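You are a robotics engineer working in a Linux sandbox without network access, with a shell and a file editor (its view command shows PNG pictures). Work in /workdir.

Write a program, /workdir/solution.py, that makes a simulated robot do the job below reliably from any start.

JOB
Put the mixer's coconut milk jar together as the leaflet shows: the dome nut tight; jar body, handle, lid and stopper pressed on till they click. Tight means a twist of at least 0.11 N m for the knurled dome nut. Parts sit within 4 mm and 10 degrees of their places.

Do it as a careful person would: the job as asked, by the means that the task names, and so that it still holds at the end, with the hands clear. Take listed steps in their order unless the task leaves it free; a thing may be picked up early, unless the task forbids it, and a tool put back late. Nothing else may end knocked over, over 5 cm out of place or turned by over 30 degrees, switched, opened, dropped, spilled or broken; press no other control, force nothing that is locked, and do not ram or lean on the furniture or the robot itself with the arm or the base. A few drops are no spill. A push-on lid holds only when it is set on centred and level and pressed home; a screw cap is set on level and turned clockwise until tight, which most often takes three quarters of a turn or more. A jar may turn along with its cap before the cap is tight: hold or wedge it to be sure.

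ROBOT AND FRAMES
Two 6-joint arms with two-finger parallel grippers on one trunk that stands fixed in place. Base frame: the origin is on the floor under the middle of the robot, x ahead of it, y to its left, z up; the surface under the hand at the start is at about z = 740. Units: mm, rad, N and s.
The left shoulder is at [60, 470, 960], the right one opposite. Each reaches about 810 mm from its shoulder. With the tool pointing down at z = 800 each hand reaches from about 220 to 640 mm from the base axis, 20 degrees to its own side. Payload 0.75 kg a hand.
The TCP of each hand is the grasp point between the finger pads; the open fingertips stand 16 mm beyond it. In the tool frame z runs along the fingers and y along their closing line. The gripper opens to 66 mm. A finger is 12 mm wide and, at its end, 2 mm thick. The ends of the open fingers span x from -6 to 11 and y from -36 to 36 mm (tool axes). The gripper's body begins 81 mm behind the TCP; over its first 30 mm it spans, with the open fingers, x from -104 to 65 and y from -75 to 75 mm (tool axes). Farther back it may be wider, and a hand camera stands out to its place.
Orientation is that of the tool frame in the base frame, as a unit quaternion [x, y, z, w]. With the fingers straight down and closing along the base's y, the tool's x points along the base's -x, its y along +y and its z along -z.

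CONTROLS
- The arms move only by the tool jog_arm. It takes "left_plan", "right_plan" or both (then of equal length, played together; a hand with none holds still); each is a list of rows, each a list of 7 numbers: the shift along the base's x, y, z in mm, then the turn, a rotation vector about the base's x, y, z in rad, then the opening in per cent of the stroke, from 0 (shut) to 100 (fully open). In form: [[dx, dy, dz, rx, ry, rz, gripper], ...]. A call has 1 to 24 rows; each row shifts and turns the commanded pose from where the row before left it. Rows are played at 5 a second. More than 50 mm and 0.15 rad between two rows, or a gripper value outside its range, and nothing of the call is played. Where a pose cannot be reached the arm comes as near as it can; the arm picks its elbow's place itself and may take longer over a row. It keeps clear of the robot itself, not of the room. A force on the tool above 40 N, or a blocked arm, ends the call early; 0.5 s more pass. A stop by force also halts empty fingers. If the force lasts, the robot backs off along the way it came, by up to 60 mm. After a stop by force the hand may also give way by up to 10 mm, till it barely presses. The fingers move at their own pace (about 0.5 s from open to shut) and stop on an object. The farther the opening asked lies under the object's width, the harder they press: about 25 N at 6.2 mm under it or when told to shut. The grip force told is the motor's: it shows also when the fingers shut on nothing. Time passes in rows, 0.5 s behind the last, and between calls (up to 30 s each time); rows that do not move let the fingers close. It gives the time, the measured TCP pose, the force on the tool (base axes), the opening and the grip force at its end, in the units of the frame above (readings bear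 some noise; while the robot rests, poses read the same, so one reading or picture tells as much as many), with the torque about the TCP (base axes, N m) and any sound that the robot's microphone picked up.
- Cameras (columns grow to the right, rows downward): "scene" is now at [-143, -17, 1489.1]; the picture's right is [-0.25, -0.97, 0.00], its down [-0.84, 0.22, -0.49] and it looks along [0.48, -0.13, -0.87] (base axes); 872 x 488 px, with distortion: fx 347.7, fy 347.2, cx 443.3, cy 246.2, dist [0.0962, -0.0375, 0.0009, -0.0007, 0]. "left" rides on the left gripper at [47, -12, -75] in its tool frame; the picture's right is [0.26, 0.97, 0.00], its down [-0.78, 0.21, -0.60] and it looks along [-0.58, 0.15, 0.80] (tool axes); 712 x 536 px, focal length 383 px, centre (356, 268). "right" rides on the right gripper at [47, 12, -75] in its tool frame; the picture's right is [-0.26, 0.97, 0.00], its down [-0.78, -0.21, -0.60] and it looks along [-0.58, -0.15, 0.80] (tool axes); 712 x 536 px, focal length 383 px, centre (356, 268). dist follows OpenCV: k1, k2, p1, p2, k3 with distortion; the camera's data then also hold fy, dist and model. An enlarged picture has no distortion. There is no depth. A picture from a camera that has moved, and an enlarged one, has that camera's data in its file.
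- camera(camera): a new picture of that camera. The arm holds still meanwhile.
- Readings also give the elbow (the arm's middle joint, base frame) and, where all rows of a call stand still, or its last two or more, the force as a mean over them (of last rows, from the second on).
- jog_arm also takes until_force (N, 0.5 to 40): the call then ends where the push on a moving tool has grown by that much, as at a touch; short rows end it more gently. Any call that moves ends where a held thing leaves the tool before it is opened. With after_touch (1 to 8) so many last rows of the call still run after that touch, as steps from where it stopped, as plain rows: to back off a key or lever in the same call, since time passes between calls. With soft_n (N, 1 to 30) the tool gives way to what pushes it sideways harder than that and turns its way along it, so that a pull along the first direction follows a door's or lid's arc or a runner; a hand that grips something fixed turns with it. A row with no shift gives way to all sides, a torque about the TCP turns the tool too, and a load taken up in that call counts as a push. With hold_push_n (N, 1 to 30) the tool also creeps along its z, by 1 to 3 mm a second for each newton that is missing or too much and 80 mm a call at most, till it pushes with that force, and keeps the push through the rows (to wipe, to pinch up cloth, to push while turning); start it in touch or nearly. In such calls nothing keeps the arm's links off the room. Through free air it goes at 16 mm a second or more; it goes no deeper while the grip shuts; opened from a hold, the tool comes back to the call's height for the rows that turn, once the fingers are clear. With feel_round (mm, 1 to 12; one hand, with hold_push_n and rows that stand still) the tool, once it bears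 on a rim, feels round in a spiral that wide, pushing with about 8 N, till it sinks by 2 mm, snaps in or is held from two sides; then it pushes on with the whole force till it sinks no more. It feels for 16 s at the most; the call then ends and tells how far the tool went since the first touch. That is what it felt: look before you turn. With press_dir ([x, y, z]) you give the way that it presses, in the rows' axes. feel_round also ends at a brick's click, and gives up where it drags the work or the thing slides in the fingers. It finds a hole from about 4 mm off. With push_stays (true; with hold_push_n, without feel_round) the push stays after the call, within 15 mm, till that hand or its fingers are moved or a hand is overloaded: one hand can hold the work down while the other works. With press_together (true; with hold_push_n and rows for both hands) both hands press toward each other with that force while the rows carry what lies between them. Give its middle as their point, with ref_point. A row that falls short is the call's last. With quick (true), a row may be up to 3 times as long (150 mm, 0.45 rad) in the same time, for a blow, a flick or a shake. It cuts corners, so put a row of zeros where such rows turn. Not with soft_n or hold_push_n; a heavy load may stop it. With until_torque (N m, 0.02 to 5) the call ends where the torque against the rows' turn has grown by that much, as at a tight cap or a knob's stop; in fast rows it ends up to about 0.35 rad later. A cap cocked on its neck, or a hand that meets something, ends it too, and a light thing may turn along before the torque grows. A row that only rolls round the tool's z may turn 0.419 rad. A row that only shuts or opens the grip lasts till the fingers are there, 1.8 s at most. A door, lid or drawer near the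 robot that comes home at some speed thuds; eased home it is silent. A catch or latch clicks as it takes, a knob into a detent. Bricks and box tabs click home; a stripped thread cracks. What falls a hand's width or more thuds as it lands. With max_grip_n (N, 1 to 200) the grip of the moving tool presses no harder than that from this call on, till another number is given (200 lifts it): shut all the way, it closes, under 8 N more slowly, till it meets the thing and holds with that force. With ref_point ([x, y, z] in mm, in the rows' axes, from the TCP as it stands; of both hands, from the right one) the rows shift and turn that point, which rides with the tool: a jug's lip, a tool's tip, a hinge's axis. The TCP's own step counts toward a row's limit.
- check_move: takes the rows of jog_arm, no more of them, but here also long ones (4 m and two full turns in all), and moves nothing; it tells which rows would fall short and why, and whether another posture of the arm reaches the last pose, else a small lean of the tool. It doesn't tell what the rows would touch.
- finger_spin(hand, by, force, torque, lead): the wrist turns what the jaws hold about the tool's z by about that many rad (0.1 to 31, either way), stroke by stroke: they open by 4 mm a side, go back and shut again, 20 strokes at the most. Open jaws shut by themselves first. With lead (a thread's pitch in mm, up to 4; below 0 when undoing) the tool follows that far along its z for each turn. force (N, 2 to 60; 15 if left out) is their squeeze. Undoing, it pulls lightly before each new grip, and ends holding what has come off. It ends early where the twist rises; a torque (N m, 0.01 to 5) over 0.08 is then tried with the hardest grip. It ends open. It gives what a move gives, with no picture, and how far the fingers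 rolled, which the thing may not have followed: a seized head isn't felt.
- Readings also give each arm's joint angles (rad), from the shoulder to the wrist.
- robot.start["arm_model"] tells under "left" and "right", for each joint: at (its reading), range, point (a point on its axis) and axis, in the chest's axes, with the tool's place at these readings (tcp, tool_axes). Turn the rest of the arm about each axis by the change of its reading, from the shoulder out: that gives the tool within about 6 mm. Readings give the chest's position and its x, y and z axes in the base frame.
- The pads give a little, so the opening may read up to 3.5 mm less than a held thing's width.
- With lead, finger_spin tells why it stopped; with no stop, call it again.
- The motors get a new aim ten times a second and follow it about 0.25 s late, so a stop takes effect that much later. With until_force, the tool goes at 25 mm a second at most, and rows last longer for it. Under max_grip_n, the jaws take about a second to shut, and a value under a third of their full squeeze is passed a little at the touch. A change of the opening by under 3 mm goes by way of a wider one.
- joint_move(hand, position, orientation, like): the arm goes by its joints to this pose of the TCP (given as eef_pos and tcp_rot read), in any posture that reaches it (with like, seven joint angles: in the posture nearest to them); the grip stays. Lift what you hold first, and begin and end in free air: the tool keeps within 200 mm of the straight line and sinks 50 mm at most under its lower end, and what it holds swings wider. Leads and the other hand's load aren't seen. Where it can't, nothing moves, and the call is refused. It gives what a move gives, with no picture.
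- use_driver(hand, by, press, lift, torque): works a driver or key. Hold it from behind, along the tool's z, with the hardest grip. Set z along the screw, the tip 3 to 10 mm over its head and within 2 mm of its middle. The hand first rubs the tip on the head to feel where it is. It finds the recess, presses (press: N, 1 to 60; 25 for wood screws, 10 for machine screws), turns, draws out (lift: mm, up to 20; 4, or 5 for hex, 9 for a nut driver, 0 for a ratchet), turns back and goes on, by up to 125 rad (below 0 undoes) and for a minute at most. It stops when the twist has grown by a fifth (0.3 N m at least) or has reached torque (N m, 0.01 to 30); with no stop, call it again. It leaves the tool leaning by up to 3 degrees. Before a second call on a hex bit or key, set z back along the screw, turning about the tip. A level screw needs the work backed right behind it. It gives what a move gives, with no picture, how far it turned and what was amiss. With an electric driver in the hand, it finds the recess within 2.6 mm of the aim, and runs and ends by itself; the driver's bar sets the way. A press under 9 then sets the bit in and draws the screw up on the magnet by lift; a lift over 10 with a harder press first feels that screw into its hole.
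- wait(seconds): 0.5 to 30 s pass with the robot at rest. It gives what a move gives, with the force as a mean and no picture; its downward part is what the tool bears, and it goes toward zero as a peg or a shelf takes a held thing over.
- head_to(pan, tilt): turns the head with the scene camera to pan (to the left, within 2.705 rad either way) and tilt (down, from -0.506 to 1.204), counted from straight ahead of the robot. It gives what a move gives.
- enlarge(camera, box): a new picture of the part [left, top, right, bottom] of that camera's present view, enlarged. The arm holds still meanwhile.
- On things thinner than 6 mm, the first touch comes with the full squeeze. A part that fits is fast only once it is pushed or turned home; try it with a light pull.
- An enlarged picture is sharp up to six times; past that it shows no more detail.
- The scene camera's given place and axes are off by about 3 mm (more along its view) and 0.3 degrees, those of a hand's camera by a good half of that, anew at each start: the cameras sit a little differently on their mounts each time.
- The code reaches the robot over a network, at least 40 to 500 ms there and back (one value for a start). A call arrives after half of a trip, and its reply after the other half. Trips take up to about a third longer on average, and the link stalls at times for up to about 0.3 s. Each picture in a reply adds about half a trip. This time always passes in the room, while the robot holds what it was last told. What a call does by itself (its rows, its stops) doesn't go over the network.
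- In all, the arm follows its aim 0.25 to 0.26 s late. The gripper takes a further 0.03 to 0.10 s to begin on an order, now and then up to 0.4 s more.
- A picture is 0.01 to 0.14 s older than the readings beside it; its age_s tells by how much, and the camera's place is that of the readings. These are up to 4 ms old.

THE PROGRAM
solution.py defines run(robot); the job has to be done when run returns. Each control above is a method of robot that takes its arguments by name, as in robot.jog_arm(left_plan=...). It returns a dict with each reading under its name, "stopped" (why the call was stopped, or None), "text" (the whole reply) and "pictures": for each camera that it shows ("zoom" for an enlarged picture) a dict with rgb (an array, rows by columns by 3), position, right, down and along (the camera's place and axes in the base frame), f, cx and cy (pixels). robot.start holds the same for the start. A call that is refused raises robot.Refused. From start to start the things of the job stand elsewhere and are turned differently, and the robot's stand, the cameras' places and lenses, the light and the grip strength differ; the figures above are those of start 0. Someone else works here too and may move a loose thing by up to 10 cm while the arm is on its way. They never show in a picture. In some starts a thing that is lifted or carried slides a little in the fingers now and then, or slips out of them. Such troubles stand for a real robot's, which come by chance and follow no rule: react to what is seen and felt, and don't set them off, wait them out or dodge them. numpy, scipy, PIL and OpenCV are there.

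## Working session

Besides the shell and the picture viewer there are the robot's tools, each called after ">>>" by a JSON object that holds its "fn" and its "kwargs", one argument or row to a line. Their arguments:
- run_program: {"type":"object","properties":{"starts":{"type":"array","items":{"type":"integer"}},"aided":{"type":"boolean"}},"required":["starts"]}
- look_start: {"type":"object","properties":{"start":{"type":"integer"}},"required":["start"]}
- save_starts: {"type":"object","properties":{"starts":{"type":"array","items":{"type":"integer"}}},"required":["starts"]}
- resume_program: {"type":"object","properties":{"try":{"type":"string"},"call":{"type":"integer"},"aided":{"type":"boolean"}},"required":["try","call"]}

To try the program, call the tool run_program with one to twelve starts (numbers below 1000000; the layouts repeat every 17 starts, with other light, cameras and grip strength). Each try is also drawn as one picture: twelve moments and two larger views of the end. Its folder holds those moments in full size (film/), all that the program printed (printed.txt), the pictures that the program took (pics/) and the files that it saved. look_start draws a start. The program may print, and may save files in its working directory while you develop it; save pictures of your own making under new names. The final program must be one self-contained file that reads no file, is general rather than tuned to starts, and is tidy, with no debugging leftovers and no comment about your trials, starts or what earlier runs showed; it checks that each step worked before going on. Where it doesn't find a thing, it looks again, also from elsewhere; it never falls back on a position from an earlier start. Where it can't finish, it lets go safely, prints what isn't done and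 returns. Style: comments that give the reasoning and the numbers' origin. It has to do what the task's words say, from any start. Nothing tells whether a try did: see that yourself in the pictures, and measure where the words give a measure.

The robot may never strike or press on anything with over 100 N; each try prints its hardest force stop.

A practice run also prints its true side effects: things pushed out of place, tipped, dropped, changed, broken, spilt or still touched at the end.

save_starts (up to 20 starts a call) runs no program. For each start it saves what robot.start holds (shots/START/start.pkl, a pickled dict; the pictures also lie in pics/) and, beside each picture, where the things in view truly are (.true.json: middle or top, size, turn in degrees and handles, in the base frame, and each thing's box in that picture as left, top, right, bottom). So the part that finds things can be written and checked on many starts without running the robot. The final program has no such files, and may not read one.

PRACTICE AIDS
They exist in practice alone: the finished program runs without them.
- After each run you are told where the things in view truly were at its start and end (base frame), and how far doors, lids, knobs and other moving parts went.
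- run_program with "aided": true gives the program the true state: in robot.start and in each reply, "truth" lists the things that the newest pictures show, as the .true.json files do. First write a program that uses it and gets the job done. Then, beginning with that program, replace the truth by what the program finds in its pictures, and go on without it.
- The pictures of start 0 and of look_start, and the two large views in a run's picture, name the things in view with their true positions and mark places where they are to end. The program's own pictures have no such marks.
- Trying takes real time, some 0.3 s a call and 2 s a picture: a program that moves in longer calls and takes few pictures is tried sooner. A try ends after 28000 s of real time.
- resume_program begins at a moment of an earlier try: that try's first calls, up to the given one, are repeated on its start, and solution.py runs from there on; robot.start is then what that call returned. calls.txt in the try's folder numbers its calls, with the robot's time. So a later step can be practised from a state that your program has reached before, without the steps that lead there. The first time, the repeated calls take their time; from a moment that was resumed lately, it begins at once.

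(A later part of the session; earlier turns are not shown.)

```bash
cd /workdir/dev; cat s50_arm.py s55_link.py
```

```text
# ---------------------------------------------------------------------------
# An arm: where its hand truly is, and how to get it somewhere despite friction.
# ---------------------------------------------------------------------------
STROKE = 66.0
# The middle of the fingertips, in the tool frame.
PAD = np.array([3.0, 0.0, 16.7])
# Each joint is a spring (N mm/rad) between its command and its link. Gravity
# pulls it past the command, by so many rad for each mm of the hand's lever, and
# it only starts once the command leads by its lost motion, which grows with
# that lever, too. All were fitted to moves between random postures.
STIFFNESS = np.array([43, 265, 227, 10.4, 37, 10.4]) * 1e3
SAG = np.array([0, 40, 28, 90, 70, 0]) * 1e-6
LOST_MOTION, LOST_MOTION_PER_MM = np.array([4, 2, 9, 2.5, 2, 5.5]) * 1e-3, np.array([0, 25, 0, 0, 0, 0]) * 1e-6
# The hand camera's nominal place and axes in the tool frame, from the robot's description.
MOUNTS = {name: pose((47.2, 12.5 * s, -75), Rotation.from_matrix(
    [[-0.2563 * s, -0.7758, -0.5765], [0.9666, -0.206 * s, -0.1526 * s], [0, -0.5964, 0.8027]]).as_matrix())
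    for name, s in SIDE.items()}


class Arm:
    # The reading's error has a lasting part, as if each joint were misread, and
    # a passing part that belongs to one posture. Pictures tell about both.
    LASTING = np.diag(np.array([0.015, 0.015, 0.015, 0.045, 0.045, 0.045]) ** 2)
    PASSING = spread(2.0, 0.6)

    def __init__(self, link, name):
        self.link, self.name, self.side = link, name, SIDE[name]
        self.camera, self.mount = Thing(name + " camera", []), MOUNTS[name]
        self.fingers = [Thing("finger", FINGERS[side], rides_with=self.camera) for side in (1, -1)]
        self.housing = Thing("hand", [box(FINGER, *spans) for spans in HAND_BOXES], inv(self.mount), self.camera)
        self.error = np.zeros(12)
        self.error_spread = block_diag(self.LASTING, self.PASSING)
        self.command, self.bias = None, np.zeros(6)
        # hold is the Move under way while the hand holds a part.
        self.opening, self.hold, self.q = STROKE, None, None

    def take_readings(self, reply):
        q = np.array(reply[self.name + "_joint angles"])[[0, 1, 3, 4, 5, 6]]
        # The position is told more finely than the joint angles are.
        q[:3] += np.linalg.lstsq(jacobian(self.side, q)[:3, :3],
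                                 reply[self.name + "_eef_pos"] - forward(self.side, q)[:3, 3], rcond=0.02)[0]
        if self.q is not None:
            kept = np.exp(-np.abs(q - self.q).sum() / 3)
            fade = np.diag(np.r_[np.ones(6), np.full(6, kept)])
            self.error = fade @ self.error
            self.error_spread = fade @ self.error_spread @ fade + block_diag(np.zeros((6, 6)), (1 - kept ** 2) * self.PASSING)
        self.q, self.width = q, reply[self.name + "_grip_width"]
        self.force, self.torque = np.array(reply[self.name + "_contact_force"]), np.array(reply[self.name + "_wrist_torque"])
        self.update()

    def update(self):
        self.tool = moved(forward(self.side, self.q + self.error[:6]), self.error[6:])
        self.camera.pose = self.tool @ self.mount
        for side, finger_ in zip((1, -1), self.fingers):
            finger_.pose = inv(self.mount) @ pose(EY * side * self.width / 2)

    def solids(self):
        return self.fingers + [self.housing]

    def calibrate(self, data):
        """The camera sits a little off its nominal place: the open finger blades in a picture tell by how much."""
        camera = Thing("mount", [], self.mount)
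        blades = [Thing("blade", FINGERS[side][:1], pose(EY * side * self.width / 2)) for side in (1, -1)]
        fit([Picture(data, camera)], blades, blades, {camera: (self.mount, spread(1.5, 0.12))}, (20, 12, 7, 4, 3))
        self.mount = camera.pose
        self.update()

    def camera_prior(self):
        H = self._sensitivity()
        return self.camera.pose, H @ self.error_spread @ H.T + spread(0.2, 0.1)

    def _sensitivity(self):
        return lever(self.tool[:3, :3] @ self.mount[:3, 3]) @ np.c_[jacobian(self.side, self.q), np.eye(6)]

    def learn(self, prior, covariance):
        """Take over the camera pose that a fit from this prior has left, as a Kalman filter would."""
        gain = self.error_spread @ self._sensitivity().T @ np.linalg.inv(prior[1])
        seen = self.camera.pose
        self.error = self.error + gain @ step_between(prior[0], seen)
        self.error_spread = self.error_spread - gain @ (prior[1] - covariance) @ gain.T
        self.error[6:] = step_between(forward(self.side, self.q + self.error[:6]), seen @ inv(self.mount))
        self.update()

    def joints_for(self, tool):
        q = inverse(self.side, moved(tool, -self.error[6:])) - self.error[:6]
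        if not np.all((q > JOINT_LOW) & (q < JOINT_HIGH)):
            raise Setback("the %s arm cannot reach that far" % self.name)
        return q

    def command_for(self, q, way=0.0, push=(0, 0, 0)):
        """The pose to command so that the joints stand at q, on the verge of turning this way, and push so."""
        T, axes, points = chain(self.side, q)
        levers = np.sum(np.cross(T[:3, 3] - 110 * T[:3, 2] - points, -EZ) * axes, axis=1)
        strain = np.sum(np.cross(apply(T, PAD) - points, push) * axes, axis=1) / STIFFNESS
        lead = np.clip(way + strain / 0.002, -1, 1) * (LOST_MOTION + LOST_MOTION_PER_MM * np.abs(levers))
        return forward(self.side, q - SAG * levers + self.bias + lead + strain)

    def anchor(self):
        """Rows only shift the commanded pose, which cannot be read. A joint move sets it to a known one."""
        self.bias = np.zeros(6)
        command = self.command_for(self.q)
        self.link.call("joint_move", hand=self.name, position=command[:3, 3].tolist(), like=np.insert(self.q, 2, 0).tolist(),
                       orientation=Rotation.from_matrix(command[:3, :3]).as_quat().tolist())
        self.command = command

    def play(self, commands, **options):
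        """Lead the commanded pose through these, a row for each or more where the robot's limits ask for it."""
        rows, before = [], self.command
        for command in commands:
            step = step_between(before, command)
            rolling = norm(command[:3, 2] - before[:3, 2]) + norm(step[:3]) < 1e-6
            count = int(max(norm(step[:3]) / 49, norm(step[3:]) / (0.41 if rolling else 0.148))) + 1
            rows += [step / count] * count
            before = command
        for first in range(0, len(rows), 24):
            plan = [row.tolist() + [100 * self.opening / STROKE] for row in rows[first:first + 24]]
            stopped = self.link.call("jog_arm", **{self.name + "_plan": plan}, **options)["stopped"]
            if stopped:
                self.anchor()
                raise Setback("the %s arm was stopped: %s" % (self.name, stopped))
        self.command = before

    def follow(self, path, free=True, push=(0, 0, 0), **options):
        """Go through these joint angles. Joints that have nowhere to go are held amid their lost motion.

        Half of what a move through free air misses by is made up in the next.
        """
        q, way, commands = self.q, np.zeros(6), []
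        for goal in path:
            q, way = goal, np.clip(way + (goal - q) / 0.002, -1, 1)
            commands.append(self.command_for(goal, way, push))
        self.play(commands, **options)
        if free:
            self.bias += 0.5 * np.clip(q - self.q, -0.015, 0.015) * (np.abs(way) > 0.7)

    def line(self, goal, pace=40.0, **options):
        """Go straight to a pose, by at most pace mm a row."""
        step = step_between(self.tool, goal)
        count = int(max(norm(step[:3]) / pace, norm(step[3:]) / 0.12)) + 1
        self.follow([self.joints_for(moved(self.tool, step * (k + 1) / count)) for k in range(count)], **options)

    def nudge(self, point, shift, turn=0.0):
        """Move a point that rides with the tool sideways by a millimetre or two, and roll the tool.

        The wrist joints alone do it: they have hardly any lost motion.
        """
        J = jacobian(self.side, self.q + self.error[:6], point)
        step = np.linalg.solve(J[[0, 1, 5], 3:], np.r_[shift[:2], turn])
        self.follow([self.q + np.r_[0, 0, 0, step]])

    def press(self, way, start, force):
        """Bear on what the hand touches, from one force to another by 2 N a row."""
        forces = np.linspace(start, force, int(abs(force - start) / 2) + 2)[1:]
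        self.play([self.command_for(self.q, push=way * f) for f in forces])

    def roll(self, to, pace=0.4, force=0.0, **options):
        """Turn the last joint alone, to this angle, while bearing down."""
        angles = np.linspace(self.q[5], to, int(abs(to - self.q[5]) / pace) + 2)
        self.follow([np.r_[self.q[:5], angle] for angle in angles], free=False, push=-EZ * force, **options)

    def grip(self, opening, **options):
        self.opening = opening
        self.play([self.command_for(self.q)], **options)

    def swing(self, start, end):
        """Joint angles from start to end, one set for each row. All joints turn evenly, so none meets a limit."""
        along = [forward(self.side, start + (end - start) * share) for share in np.linspace(0, 1, 9)]
        steps = np.array([step_between(a, b) for a, b in zip(along, along[1:])])
        count = int(8 * max(np.linalg.norm(steps[:, :3], axis=1).max() / 42, np.linalg.norm(steps[:, 3:], axis=1).max() / 0.135)) + 1
        if np.abs(end - start).max() < 1e-6:
            return []
        # The first and last rows are half as long, to start and stop gently.
        return [start + (end - start) * min((k + 0.5) / count, 1) for k in range(count + 1)]


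class Link:
    """The robot: passes calls on, keeps both arms' readings fresh and fetches pictures."""

    def __init__(self, robot):
        self.robot = robot
        self.arms = [Arm(self, name) for name in SIDE]
        for arm in self.arms:
            arm.take_readings(robot.start)
            arm.calibrate(robot.start["pictures"][arm.name])
        self.lenses = {arm.name: self._lens(robot.start["pictures"][arm.name]) for arm in self.arms}
        self.head = Thing("scene camera", [])
        # +1 for each catch that was heard to take, -1 for each that came loose.
        self.catches = []
        for arm in self.arms:
            arm.anchor()

    @staticmethod
    def _lens(data):
        return {"f": data["f"], "centre": np.array([data["cx"], data["cy"]]), "dist": data.get("dist", (0, 0)),
                "size": np.array(data["rgb"].shape[1::-1])}

    def call(self, control, **arguments):
        try:
            reply = getattr(self.robot, control)(**arguments)
        except self.robot.Refused as refusal:
            raise Setback("the robot refused a call: %s" % refusal)
        heard = str(reply.get("heard"))
        self.catches += [1] * (heard.count("snap") + heard.count("click")) + [-1] * heard.count("pop")
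        if "left_eef_pos" in reply:
            for arm in self.arms:
                arm.take_readings(reply)
        return reply

    def turn_head(self, pan, tilt):
        self.call("head_to", pan=pan, tilt=tilt)
        data = self.call("camera", camera="scene")["pictures"]["scene"]
        self.lenses["scene"], self.head.pose = self._lens(data), camera_pose(data)

    def _pixels(self, name, camera, points):
        lens, X = self.lenses[name], apply(inv(camera.pose), points)
        flat = X[:, :2] / np.maximum(X[:, 2:], 10)
        r2 = np.minimum(np.sum(flat ** 2, axis=1, keepdims=True), 1.5)
        pixels = lens["f"] * flat * (1 + lens["dist"][0] * r2 + lens["dist"][1] * r2 ** 2) + lens["centre"]
        return np.clip(pixels, 0, lens["size"])

    def _enlarged(self, name, middle, zoom):
        size = self.lenses[name]["size"]
        half = size / (2 * np.clip(zoom, 1, 6))
        middle = np.clip(middle, half, size - half)
        corners = [int(round(v)) for v in np.r_[middle - half, middle + half]]
        return self.call("enlarge", camera=name, box=corners)["pictures"]["zoom"]

    def picture(self, arm):
        return Picture(self.call("camera", camera=arm.name)["pictures"][arm.name], arm.camera)

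    def close_up(self, arm, points):
        """An enlarged picture that just shows the points: from an arm's camera, or else from the head."""
        name, camera = ("scene", self.head) if arm is None else (arm.name, arm.camera)
        pixels = self._pixels(name, camera, points)
        low, high = pixels.min(axis=0), pixels.max(axis=0)
        return Picture(self._enlarged(name, (low + high) / 2, (self.lenses[name]["size"] / (high - low + 1)).min()), camera)

    def mosaic(self, points, grid):
        """One large picture of the points from the head, pieced together from a grid of enlarged ones."""
        pixels = self._pixels("scene", self.head, points)
        low, cell = pixels.min(axis=0), np.ptp(pixels, axis=0) / grid
        zoom = (self.lenses["scene"]["size"] / (1.08 * cell)).min()
        tiles = [self._enlarged("scene", low + cell * (np.array(index) + 0.5), zoom) for index in np.ndindex(*grid)]
        return Picture(stitched(tiles), self.head)


def stitched(tiles):
    """Enlarged pictures share one viewpoint and have no distortion, so they differ by scale and shift only."""
    f = min(tile["f"] for tile in tiles)
    corners = [(np.array([(0, 0), tile["rgb"].shape[1::-1]]) - [tile["cx"], tile["cy"]]) * f / tile["f"] for tile in tiles]
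    centre = -np.min(corners, axis=(0, 1))
    width, height = (np.max(corners, axis=(0, 1)) + centre).astype(int)
    rgb = np.zeros((height, width, 3), np.uint8)
    for tile, (corner, _) in zip(tiles, corners):
        scale = f / tile["f"]
        warp = np.c_[np.eye(2) * scale, corner + centre + 0.5 * (scale - 1)]
        layer = cv2.warpAffine(tile["rgb"], warp, (width, height), flags=cv2.INTER_CUBIC, borderMode=cv2.BORDER_REPLICATE)
        covered = cv2.warpAffine(np.ones(tile["rgb"].shape[:2], np.uint8), warp, (width, height), flags=cv2.INTER_NEAREST)
        rgb[covered > 0] = layer[covered > 0]
    return {"rgb": rgb, "f": f, "cx": centre[0], "cy": centre[1]}
```

```bash
cd /workdir/dev; cat s40_vision.py
```

```text
# ---------------------------------------------------------------------------
# Vision: the models' edges are projected into a picture, matched with the
# colour steps found there, and the poses are solved for by least squares.
# ---------------------------------------------------------------------------
# Pictures are held as (weighted log brightness, log red/green, log blue/green):
# a colour step then looks the same in any light, and shadows count for little.
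BRIGHTNESS_WEIGHT = 0.4
# One row for each material: its colour less the table's, and how far that varies.
COLOURS, COLOUR_SPREADS = np.array([
    [[0, 0, 0], [0.45, 0.05, 0.05]], [[0, 0.385, -0.225], [0.45, 0.05, 0.06]],
    [[-0.4, -0.12, 0.68], [0.6, 0.14, 0.25]], [[-0.5, 1.0, -0.11], [0.6, 0.25, 0.2]],
    [[0.35, 0.16, 0.12], [0.3, 0.06, 0.1]], [[-0.95, 0.22, 0.11], [0.3, 0.1, 0.1]],
    [[-0.6, 0.5, -0.7], [0.5, 0.12, 0.22]], [[-0.65, 0.52, -0.27], [0.35, 0.1, 0.12]],
    [[-0.2, 0.24, 0.0], [0.5, 0.14, 0.16]], [[-1.0, 0.18, 0.12], [0.4, 0.1, 0.1]],
]).swapaxes(0, 1) * [BRIGHTNESS_WEIGHT, 1, 1]


def colour_features(rgb):
    log = np.log(rgb.astype(np.float32) + 10)
    return np.dstack([BRIGHTNESS_WEIGHT * log.mean(axis=2), log[..., 0] - log[..., 1], log[..., 2] - log[..., 1]])


class Thing:
    """Something with a pose: in the base frame, or in the frame of the camera it rides with."""

    def __init__(self, name, solids, at=None, rides_with=None):
        self.name, self.solids, self.pose, self.rides_with = name, solids, at, rides_with

    def world(self):
        if self.pose is None:
            raise Setback("the %s is out of sight" % self.name)
        return self.pose if self.rides_with is None else self.rides_with.world() @ self.pose

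    def carriers(self):
        """The thing itself, what it rides with, and so on."""
        return [self] + ([] if self.rides_with is None else self.rides_with.carriers())

    def ride_with(self, carrier):
        self.pose = self.world() if carrier is None else inv(carrier.world()) @ self.world()
        self.rides_with = carrier


class Picture:
    """A pinhole picture; camera is the Thing whose pose is the viewpoint."""

    def __init__(self, data, camera):
        self.camera, self.rgb = camera, data["rgb"]
        self.f, self.centre = data["f"], np.array([data["cx"], data["cy"]]) - 0.5
        self.size = np.array(self.rgb.shape[1::-1])
        self.features = colour_features(self.rgb)
        self.blurred = {}

    def project(self, in_camera):
        return self.f * in_camera[..., :2] / np.maximum(in_camera[..., 2:], 1) + self.centre

    def pixel_of(self, points):
        return self.project(apply(inv(self.camera.pose), points))

    def point_at(self, pixel, z):
        """Where the ray through a pixel meets the level z."""
        ray = self.camera.pose[:3, :3] @ np.r_[(np.asarray(pixel) - self.centre) / self.f, 1]
        return self.camera.pose[:3, 3] + ray * (z - self.camera.pose[2, 3]) / ray[2]

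    def sample(self, pixels, blur):
        if blur not in self.blurred:
            self.blurred[blur] = cv2.GaussianBlur(self.features, (0, 0), blur)
        grid = pixels.astype(np.float32)
        return cv2.remap(self.blurred[blur], grid[..., 0], grid[..., 1], cv2.INTER_LINEAR,
                         borderMode=cv2.BORDER_REPLICATE)


def camera_pose(data):
    U, _, Vt = np.linalg.svd(np.c_[data["right"], data["down"], data["along"]])
    return pose(data["position"], U @ Vt)


class Edges:
    """The edge points of some things that one picture should show, given all that may hide them."""

    def __init__(self, picture, things, scene, spacing=7.0):
        self.picture, self.things = picture, things
        to_camera = inv(picture.camera.pose)
        solids = [(thing, solid, T) for thing in dict.fromkeys(list(things) + list(scene))
                  for T in [to_camera @ thing.world()] for solid in thing.solids if self._in_view(solid, T)]
        parts = [(np.zeros((0, 3)),) * 4 + (np.zeros(0, int),) * 2]
        for index, (thing, solid, T) in enumerate(solids):
            if thing in things:
                step = spacing * max(norm(apply(T, solid.centre)), 60) / picture.f
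                points, tangents, outward = solid.edges(inv(T)[:3, 3], step)
                outward = np.full_like(points, np.nan) if outward is None else outward @ T[:3, :3].T
                parts.append((points, apply(T, points), tangents @ T[:3, :3].T, outward,
                              np.full(len(points), index), np.full(len(points), things.index(thing))))
        local, X, tangent, outward, index, owner = (np.concatenate(column) for column in zip(*parts))
        pixels = picture.project(X)
        keep = (X[:, 2] > 20) & np.all((pixels > 4) & (pixels < picture.size - 5), axis=1)
        local, X, tangent, outward, index, owner = (a[keep] for a in (local, X, tangent, outward, index, owner))
        across = unit(np.cross(tangent, X))
        visible, materials = self._sides(solids, X, across, outward, index)
        self.local, self.owner, self.materials = local[visible], owner[visible], materials[visible]
        self.normal = unit(picture.project(X + 0.01 * across) - picture.project(X))[visible]
        # Steel mirrors its surroundings, and a crease has one material on both
        # sides: there any step will do. Elsewhere it must be the right step.
        self.crease = self.materials[:, 0] == self.materials[:, 1]
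        vivid = np.isin(self.materials, (BLUE, RED, FINGER)).any(axis=1)
        self.any_step = self.crease | ((self.materials == STEEL).any(axis=1) & ~vivid)
        self.expected = unit(COLOURS[self.materials[:, 1]] - COLOURS[self.materials[:, 0]])
        self.weight = np.where(self.crease, 0.25, np.where(self.any_step, 0.6, 1.0))

    def _in_view(self, solid, T):
        c = apply(T, solid.centre)
        low, high = -self.picture.centre / self.picture.f, (self.picture.size - self.picture.centre) / self.picture.f
        return (np.all(c[:2] - low * c[2] > -solid.radius * np.hypot(1, low))
                and np.all(high * c[2] - c[:2] > -solid.radius * np.hypot(1, high)))

    @staticmethod
    def _sides(solids, X, across, outward, index):
        """Cast a ray just either side of each point: is it in sight, and between which materials?"""
        count, distance = len(X), np.tile(np.linalg.norm(X, axis=1), 2)
        offset = np.vstack([-across, across])
        rays = unit(np.vstack([X, X]) + 0.35 * offset)
        own, convex = np.tile(index, 2), np.tile(~np.isnan(outward[:, 0]), 2)
        inside = convex & (np.sum(offset * np.nan_to_num(np.vstack([outward, outward])), axis=1) <= 0)
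        nearest, met = np.where(inside, distance, np.inf), np.where(inside, own, -1)
        for k, (_, solid, T) in enumerate(solids):
            c = apply(T, solid.centre)
            near = np.flatnonzero((c @ c - (rays @ c) ** 2 < solid.radius ** 2) & ~(convex & (own == k)))
            if len(near):
                t = solid.hit(inv(T)[:3, 3], rays[near] @ T[:3, :3])
                closer = t < nearest[near]
                nearest[near[closer]], met[near[closer]] = t[closer], k
        ahead = (distance - nearest).reshape(2, count)
        mine = (met == own).reshape(2, count)
        visible = (np.all((ahead < 1.5) | (mine & (ahead < 12)), axis=0) & np.any(ahead < 1.5, axis=0)
                   & np.any(mine & (ahead > -12), axis=0))
        material = np.array([solid.material for _, solid, _ in solids] + [GREEN])
        return visible, material[met].reshape(2, count).T

    def in_camera(self):
        X = np.zeros_like(self.local)
        to_camera = inv(self.picture.camera.pose)
        for k, thing in enumerate(self.things):
            X[self.owner == k] = apply(to_camera @ thing.world(), self.local[self.owner == k])
        return X

    def strength(self, pixels, blur):
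        """How well the colour step at pixels (one row for each edge point) fits that edge."""
        gap = 1.2 * blur * self.normal[:, None]
        step = self.picture.sample(pixels + gap, blur) - self.picture.sample(pixels - gap, blur)
        size = np.linalg.norm(step, axis=2)
        agreeing = np.maximum(np.einsum("nmk,nk->nm", step, self.expected), 0)
        return np.where(self.any_step[:, None], 0.7 * size, agreeing)

    def search(self, reach, blur):
        """For each point the best step within reach pixels along its normal: its pixel and a weight."""
        pixels = self.picture.project(self.in_camera())
        stride = max(0.5, blur / 2)
        offsets = np.arange(-np.ceil(reach / stride) - 1, np.ceil(reach / stride) + 2) * stride
        strength = self.strength(pixels[:, None] + offsets[None, :, None] * self.normal[:, None], blur)
        middle = strength[:, 1:-1]
        peak = (middle >= strength[:, :-2]) & (middle > strength[:, 2:])
        merit = peak * np.sqrt(middle) * np.exp(-0.5 * (offsets[1:-1] / (0.8 * reach)) ** 2)
        rows, best = np.arange(len(pixels)), merit.argmax(axis=1) + 1
        a, b, c = (strength[rows, best + k] for k in (-1, 0, 1))
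        offset = offsets[best] + stride * np.clip(0.5 * (a - c) / np.minimum(a - 2 * b + c, -1e-9), -1, 1)
        # Steps under 0.03 are grain; from 0.12 on they are plain edges.
        found = np.clip((b - 0.03) / 0.09, 0, 1) * (merit.max(axis=1) > 0)
        return pixels + offset[:, None] * self.normal, found


def fit(pictures, things, scene, priors, reaches=(12, 7, 4, 2.5)):
    """Adjust the poses named in priors till the things' edges match the pictures.

    priors maps a Thing (a camera, too) to (its expected pose, the covariance of
    a step from there). reaches are the search widths in pixels, round by round.
    Returns the share of each thing's edge points that found their edge and
    their number, and the covariance left in each adjusted pose.
    """
    free = list(priors)
    slot = {thing: slice(6 * k, 6 * k + 6) for k, thing in enumerate(free)}
    stiffness = {thing: np.linalg.inv(priors[thing][1]) for thing in free}
    H = np.eye(6 * len(free))
    for number, reach in enumerate(reaches):
        if number == 0 or reaches[number - 1] > 5:
            edge_sets = [e for e in (Edges(p, things, scene) for p in pictures) if len(e.local)]
        matches = [e.search(reach, float(np.clip(np.round(reach / 5), 1, 4))) for e in edge_sets]
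        for scale in (reach / 2, reach / 3, reach / 4):
            H, g = np.zeros_like(H), np.zeros(len(H))
            for thing in free:
                H[slot[thing], slot[thing]] = stiffness[thing]
                g[slot[thing]] = stiffness[thing] @ step_between(thing.pose, priors[thing][0])
            for edges, (target, found) in zip(edge_sets, matches):
                J, miss = _edge_equations(edges, target, slot, len(H))
                # Neighbouring points err alike, so each counts as if 3 px uncertain.
                weight = edges.weight * found / (1 + (miss / scale) ** 2) ** 2 / max(3.0, reach / 2) ** 2
                H += J.T @ (J * weight[:, None])
                g += J.T @ (weight * miss)
            step = np.linalg.solve(H, g)
            for thing in free:
                thing.pose = moved(thing.pose, step[slot[thing]])
    covariance = np.linalg.inv(H)
    return agreement(edge_sets, things), {thing: covariance[slot[thing], slot[thing]] for thing in free}


def _edge_equations(edges, target, slot, size):
    """Each point's miss along its normal, and how the free poses' steps would move it."""
    picture, camera = edges.picture, edges.picture.camera
    X = edges.in_camera()
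    miss = np.sum((target - picture.project(X)) * edges.normal, axis=1)
    slope = picture.f / X[:, 2:] * np.c_[edges.normal, -np.sum(edges.normal * X[:, :2], axis=1) / X[:, 2]]
    slope, X = slope @ camera.pose[:3, :3].T, apply(camera.pose, X)
    J = np.zeros((len(X), size))

    def add(rows, thing, sign):
        if thing in slot:
            axes = np.eye(3) if thing.rides_with is None else thing.rides_with.world()[:3, :3]
            turning = np.cross(X[rows] - thing.world()[:3, 3], slope[rows])
            J[rows, slot[thing]] += sign * np.c_[slope[rows] @ axes, turning @ axes]

    for k, thing in enumerate(edges.things):
        rows = edges.owner == k
        for carrier in thing.carriers():
            add(rows, carrier, 1)
        add(rows, camera, -1)
    return J, miss


def agreement(edge_sets, things):
    """For each thing: the weighted share of its edge points that lie on a fitting edge, and their count."""
    good, total = np.zeros(len(things)), np.zeros(len(things))
    for edges in (e for e in edge_sets if len(e.local)):
        target, found = edges.search(3.0, 1.0)
        X = edges.in_camera()
        miss = np.linalg.norm(target - edges.picture.project(X), axis=1)
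        good += np.bincount(edges.owner, edges.weight * found * (miss < 2.5), len(things))
        total += np.bincount(edges.owner, edges.weight, len(things))
    return {thing: (good[k] / max(total[k], 1e-9), total[k]) for k, thing in enumerate(things)}


def overall(shares):
    """One share for several things; very few edge points prove little."""
    good, count = np.sum([(share * count, count) for share, count in shares.values()], axis=0)
    return good / (count + 3)


def best_shift(picture, things, scene, reach):
    """The shift in the picture, up to reach pixels, that lays the things' edges best on it, and its merit."""
    edges = Edges(picture, things, scene, spacing=10.0)
    if len(edges.local) < 8:
        return np.zeros(2), 0.0
    pixels, shift = picture.project(edges.in_camera()), np.zeros(2)
    stride = max(reach / 14, 2.0)
    for count, stride in ((int(reach / stride), stride), (3, stride / 3)):
        line = np.arange(-count, count + 1) * stride
        shifts = shift + np.stack(np.meshgrid(line, line), axis=-1).reshape(-1, 2)
        strength = edges.strength(pixels[:, None] + shifts, float(np.clip(np.round(stride * 0.7), 1, 6)))
        merit = edges.weight @ (strength / (strength + 0.12)) / edges.weight.sum()
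        shift = shifts[merit.argmax()]
    return shift, float(merit.max())
```

```bash
cd /workdir/dev; cat harness.py x2.py efull.py lgv.py dbg.py
```

```text
# ======================= development harness =======================
import pickle, time, os, traceback, sys, json, glob
np.set_printoptions(precision=2,suppress=True,linewidth=200)
exec(open('/workdir/dev/dbg.py').read())
class Log:
    def __init__(s,robot,base=0):
        s.r=robot; s.start=robot.start; s.Refused=robot.Refused; s.log=[('start',{},s.strip(robot.start))]; s.base=base; s.last=robot.start; s.clock=0
    def strip(s,d):
        d=dict(d); d['pictures']={c:{k:v for k,v in p.items() if k!='rgb'} for c,p in d.get('pictures',{}).items()}; return d
    def __getattr__(s,n):
        def f(**k):
            r=getattr(s.r,n)(**k); s.log.append((n,k,s.strip(r))); s.last=r; s.clock=r.get('clock',s.clock)
            return r
        return f
    def count(s): return s.base+len(s.log)-1
    def save(s): pickle.dump(s.log,open('log.pkl','wb'))
def ori(yaw=0,lean=0,side=0):
    return rot(EZ*yaw*DEG)@rot(-EY*lean*DEG)@rot(EX*side*DEG)@np.diag([-1.,1,-1])
class _P(pickle.Pickler):
    def persistent_id(s,o):
        if isinstance(o,Log): return 'robot'
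        if isinstance(o,Picture): return 'none'
        if isinstance(o,type) and globals().get(o.__name__) is o: return 'class:'+o.__name__
        if isinstance(o,Step): return 'step:%d'%STEPS.index(o)
        if isinstance(o,(Lathe,Hull)): return _solid_ids.get(id(o))
class _U(pickle.Unpickler):
    def persistent_load(s,i):
        if i=='robot': return RB
        if i=='none': return None
        if i.startswith('step:'): return STEPS[int(i[5:])]
        if i.startswith('class:'): return globals()[i[6:]]
        _,n,k=i.split(':'); return (SHAPES[n] if n in SHAPES else FINGERS[int(n)])[int(k)]
_solid_ids={id(o):'solid:%s:%d'%(n,k) for D in (SHAPES,FINGERS) for n,l in D.items() for k,o in enumerate(l)}
def checkpoint(name,state):
    _P(open("cp_%s.pkl"%name,"wb")).dump((RB.count(),state)); lg('[cp %s call %d]'%(name,RB.count()))
def restore(run_,name):
    n,state=_U(open('/workdir/runs/%s/cp_%s.pkl'%(run_,name),'rb')).load(); RB.base=n
    for a in state[0].arms: a.take_readings(RB.start)
    if not hasattr(state[0],'catches'): state[0].catches=[1]*getattr(state[0],'snaps',0)
    return state
job_run=run
def run(robot):
    global RB
    RB=Log(robot)
    try: main(RB)
    except Exception as e: lg(traceback.format_exc()); print('EXC',repr(e)[:200])
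    finally: RB.save()
# ---- logging hooks
NSHOT=[0]; LOGF=open('log.txt','w')
def lg(*a): print(*a,file=LOGF,flush=True)
def tr(*names):
    t=RB.last.get('truth'); t=t['things'] if isinstance(t,dict) else t
    return ' TRUE '+' | '.join('%s %s y%s t%s'%(x['name'][-6:],[int(v) for v in x['centre']],x['yaw'],x['tilt']) for x in t if any(n in x['name'] for n in names) and 'board' not in x['name'] and 'leaflet' not in x['name']) if t else ''
def shot(pics,H,things=None):
    NSHOT[0]+=1; allt=H.scene.known()+H.hands(); show=H.scene.known()+[f for a in H.arms for f in a.fingers]
    ims=[draw(p,show,allt,spacing=7) for p in pics]; cv2.imwrite('look%03d.jpg'%NSHOT[0],np.hstack([cv2.resize(i,None,fx=480/len(i),fy=480/len(i))[:479] for i in ims]),[1,80])
def hook(cls,name):
    def deco(f):
        orig=getattr(cls,name); setattr(cls,name,lambda *a,**k:f(orig,*a,**k))
    return deco
D=lambda s:'%.1fmm %.1fd'%(norm(s[:3]),norm(s[3:])/DEG)
def where(p): return 'NONE' if p.pose is None else '%s y%.0f t%.0f'%(p.centre().round(),yaw_of(p.world())/DEG,angle_between(p.world()[:3,2],EZ)/DEG)
CUR=[None]
@hook(Handler,'look')
def _(o,H,arm,close=None,seek=None,**k):
    before=arm.tool; rel={p:p.pose for p in H.scene.known()}
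    sh=o(H,arm,close,seek,**k); shot(H.pictures,H); st=CUR[0]
    W=[p for p in sh if p in (close,seek) or (st and p.name in (st.name,st.on)) or (not st and p.name=='foot')]
    off=H.offset(st).round(1) if st and H.scene[st.name].pose is not None and norm(H.offset(st)[:2])<30 else None
    lg('  L%d #%d'%(NSHOT[0],RB.count()),arm.name[0],D(step_between(before,arm.tool)),'|',' | '.join('%s %.2f/%d %s'%(p.name[:6],*sh[p],D(step_between(rel[p],p.pose))) for p in W),'' if off is None else 'off %s rot %s'%(off,(step_between(H.seat(st),H.scene[st.name].world())[3:]/DEG).round(1)),tr(st.name,st.on) if off is not None else '')
    return sh
@hook(Handler,'survey')
def _(o,H):
    m=H.link.mosaic; P=[]
    def mm(*a): P.append(m(*a)); return P[-1]
    H.link.mosaic=mm; o(H); del H.link.mosaic; NSHOT[0]+=1; cv2.imwrite('look%03d.jpg'%NSHOT[0],draw(P[0],H.scene.known(),H.scene.known()))
    lg('SURVEY L%d #%d'%(NSHOT[0],RB.count()),'; '.join('%s %s'%(n[:6],where(p)) for n,p in H.scene.parts.items() if p.rides_with is None))
@hook(Scene,'search')
def _(o,sc,part,colours,second=None,hands=()):
    b=where(part); t=time.time(); r=o(sc,part,colours,second,hands)
    if hands:
        shot([colours.picture]+[second]*(second is not None),HH[0])
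        lg(' INSPECT L%d #%d %.0fs'%(NSHOT[0],RB.count(),time.time()-t),part.name,b,'->',where(part),['%.2f t%.0f'%(s,angle_between(T[:3,2],EZ)/DEG) for _,s,T in sorted(r,key=lambda r:-r[0])[:4]],tr(part.name))
    return r
@hook(Planner,'plan')
def _(o,P,*a,**k):
    t=time.time(); m,c=o(P,*a,**k); L=lambda T,i: round(angle_between((T@P.grips.poses[i])[:3,2],-EZ)/DEG)
    lg(' PLAN %s %.1fs cost %.1f'%(P.part.name,time.time()-t,c),[(n[0],int(i),L(a,i),L(b,i),b[:2,3].round().tolist(),b[2,:3].round(1).tolist()) for n,a,b,i in P.chain]); return m,c
@hook(Handler,'take')
def _(o,H,m):
    o(H,m); lg(' TOOK w%.1f'%m.arm.width,'q',m.arm.q,'inhand',(step_between(inv(m.grip),inv(m.arm.tool)@m.part.world())*[1,1,1,57.3,57.3,57.3]).round(1),where(m.part),tr(m.part.name))
@hook(Link,'call')
def _(o,L,control,**k):
    r=o(L,control,**k)
    for l in r['text'].split('\n'):
        if 'heard' in l: lg('  #%d'%RB.count(),l[:100],[a.force for a in L.arms if a.hold])
    if r['stopped']: lg('  #%d STOP'%RB.count(),r['stopped'])
    return r
@hook(Arm,'press')
def _(o,a,w,s,f): o(a,w,s,f); lg('  press',f,a.force,a.tool[:3,3].round(1),'w %.1f'%a.width,tr(CUR[0].name,CUR[0].on))
@hook(Arm,'roll')
def _(o,a,to,**k): o(a,to,**k); lg('  roll %.1f'%to,k,'twist %.3f'%(-a.torque@a.tool[:3,2]),'z %.1f w %.1f'%(a.tool[2,3],a.width),a.force) if to*a.side>-2.8 else 0
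@hook(Job,'insert')
def _(o,H,arm,step): lg(' INSERT q',arm.q); checkpoint('in_'+step.name[:4],(H.link,H)); o(H,arm,step)
@hook(Job,'fit_part')
def _(o,H,step):
    CUR[0]=step; lg('=====',step.name,'#%d'%RB.count(),'t%.0f'%RB.clock)
    if step.name not in SEEN_CP: SEEN_CP.add(step.name); checkpoint(step.name[:4],(H.link,H))
    try: o(H,step)
    except Setback as e: lg('SETBACK #%d'%RB.count(),e,'@',[f.name for f in traceback.extract_tb(e.__traceback__) if f.name not in('_','<lambda>')]); raise
    lg(' DONE',H.last,tr(step.name,step.on)); print(step.name[:4],end=' ')
SEEN_CP=set(); HH=[None]
def steps_from(H,name,only=None):
    HH[0]=H; k=[s.name[:4] for s in STEPS].index(name[:4])
    for step in STEPS[k:][:only]: H.attempt(H.fit_part,step)
    H.withdraw()
@hook(Job,'work')
def _(o,H):
    HH[0]=H
    try: o(H)
    finally:
        import resource; lg('END t%.0f calls %d cpu %.0f mem %d catches %s'%(RB.clock,RB.count(),time.process_time(),resource.getrusage(0).ru_maxrss/1024,H.link.catches))
@hook(Job,'site_foot')
def _(o,H):
    try: o(H)
    except Setback as e: lg('SETBACK #%d'%RB.count(),e,'@',[f.name for f in traceback.extract_tb(e.__traceback__) if f.name not in('_','<lambda>')]); raise
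def main(rb): job_run(rb)
import pickle,sys,glob
def load(r): return pickle.load(open(glob.glob('/workdir/runs/%s*/log.pkl'%r)[0],'rb'))
def things(r):
    t=r.get('truth'); return (t['things'] if isinstance(t,dict) else t) or []
if __name__=='__main__':
    L=load(sys.argv[1]); a,b=int(sys.argv[2]),int(sys.argv[3]); names=sys.argv[5:]; s=sys.argv[4]
    for i in range(a,min(b+1,len(L))):
        n,k,r=L[i]
        print(i,n[:7],{a:b for a,b in k.items() if 'plan' not in a and a not in('camera','box')},r.get(s+'_eef_pos',''),r.get(s+'_contact_force',''),r.get(s+'_grip_width',''),r.get('heard') or '',' | '.join('%s %s y%s t%s'%(x['name'][-5:],x['centre'],x['yaw'],x['tilt']) for x in things(r) if any(m in x['name'] for m in names) and 'board' not in x['name']))
import json,glob,pickle,os
def load_pic(path,camera=None):
    d=json.load(open(path[:-4]+'.json')); d['rgb']=cv2.imread(path)[:,:,::-1].copy()
    if camera is None: camera=Thing('cam',[],camera_pose(d))
    return Picture(d,camera)
def draw(pic,things,scene,scale=1,crop=None,spacing=5):
    e=Edges(pic,things,scene,spacing); im=pic.rgb[:,:,::-1].copy()
    px=pic.project(e.in_camera()) if len(e.local) else np.zeros((0,2))
    if crop is not None:
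        x0,y0,x1,y1=[int(v) for v in crop]; x0=max(x0,0);y0=max(y0,0); im=im[y0:y1,x0:x1]; px=px-[x0,y0]
    im=cv2.resize(im,None,fx=scale,fy=scale,interpolation=cv2.INTER_CUBIC)
    for p,c,a in zip(px,e.crease,e.any_step):
        q=((p+0.5)*scale-0.5)*16
        cv2.circle(im,(int(q[0]),int(q[1])),14,(0,255,255) if c else ((255,0,255) if a else (0,0,255)),-1,cv2.LINE_AA,4)
    return im
def tile(ims,cols,path,scale=1):
    ims=[cv2.resize(i,None,fx=scale,fy=scale,interpolation=cv2.INTER_AREA) for i in ims]
    h=max(i.shape[0] for i in ims);w=max(i.shape[1] for i in ims);rows=(len(ims)+cols-1)//cols
    M=np.zeros((h*rows,w*cols,3),np.uint8)
    for k,i in enumerate(ims): M[k//cols*h:k//cols*h+i.shape[0],k%cols*w:k%cols*w+i.shape[1]]=i
    cv2.imwrite(path,M)
np.set_printoptions(precision=2,suppress=True,linewidth=200)
def plot(panels,cols,path,w=800,h=170):
    "panels: list of lists of 1-d series"
    ims=[]; col=[(0,0,0),(0,0,255),(255,0,0),(0,150,0)]
    for S in panels:
        im=np.full((h,w,3),255,np.uint8); lo=min(np.min(s) for s in S); hi=max(np.max(s) for s in S)+1e-9
        st=10**np.floor(np.log10((hi-lo)/1.5))
        for g in np.arange(np.ceil(lo/st)*st,hi,st):
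            y=int(h-6-(g-lo)/(hi-lo)*(h-12)); cv2.line(im,(0,y),(w,y),(210,210,210)); cv2.putText(im,'%g'%g,(0,y),0,.3,(90,90,90))
        for s,c in zip(S,col):
            P=np.c_[np.linspace(25,w-5,len(s)),h-6-(np.array(s)-lo)/(hi-lo)*(h-12)].astype(np.int32)
            cv2.polylines(im,[P],False,c,1,cv2.LINE_AA)
            for p in P: cv2.circle(im,tuple(map(int,p)),2,c,-1)
        cv2.rectangle(im,(0,0),(w-1,h-1),(0,0,0)); ims.append(im)
    tile(ims,cols,path)
```

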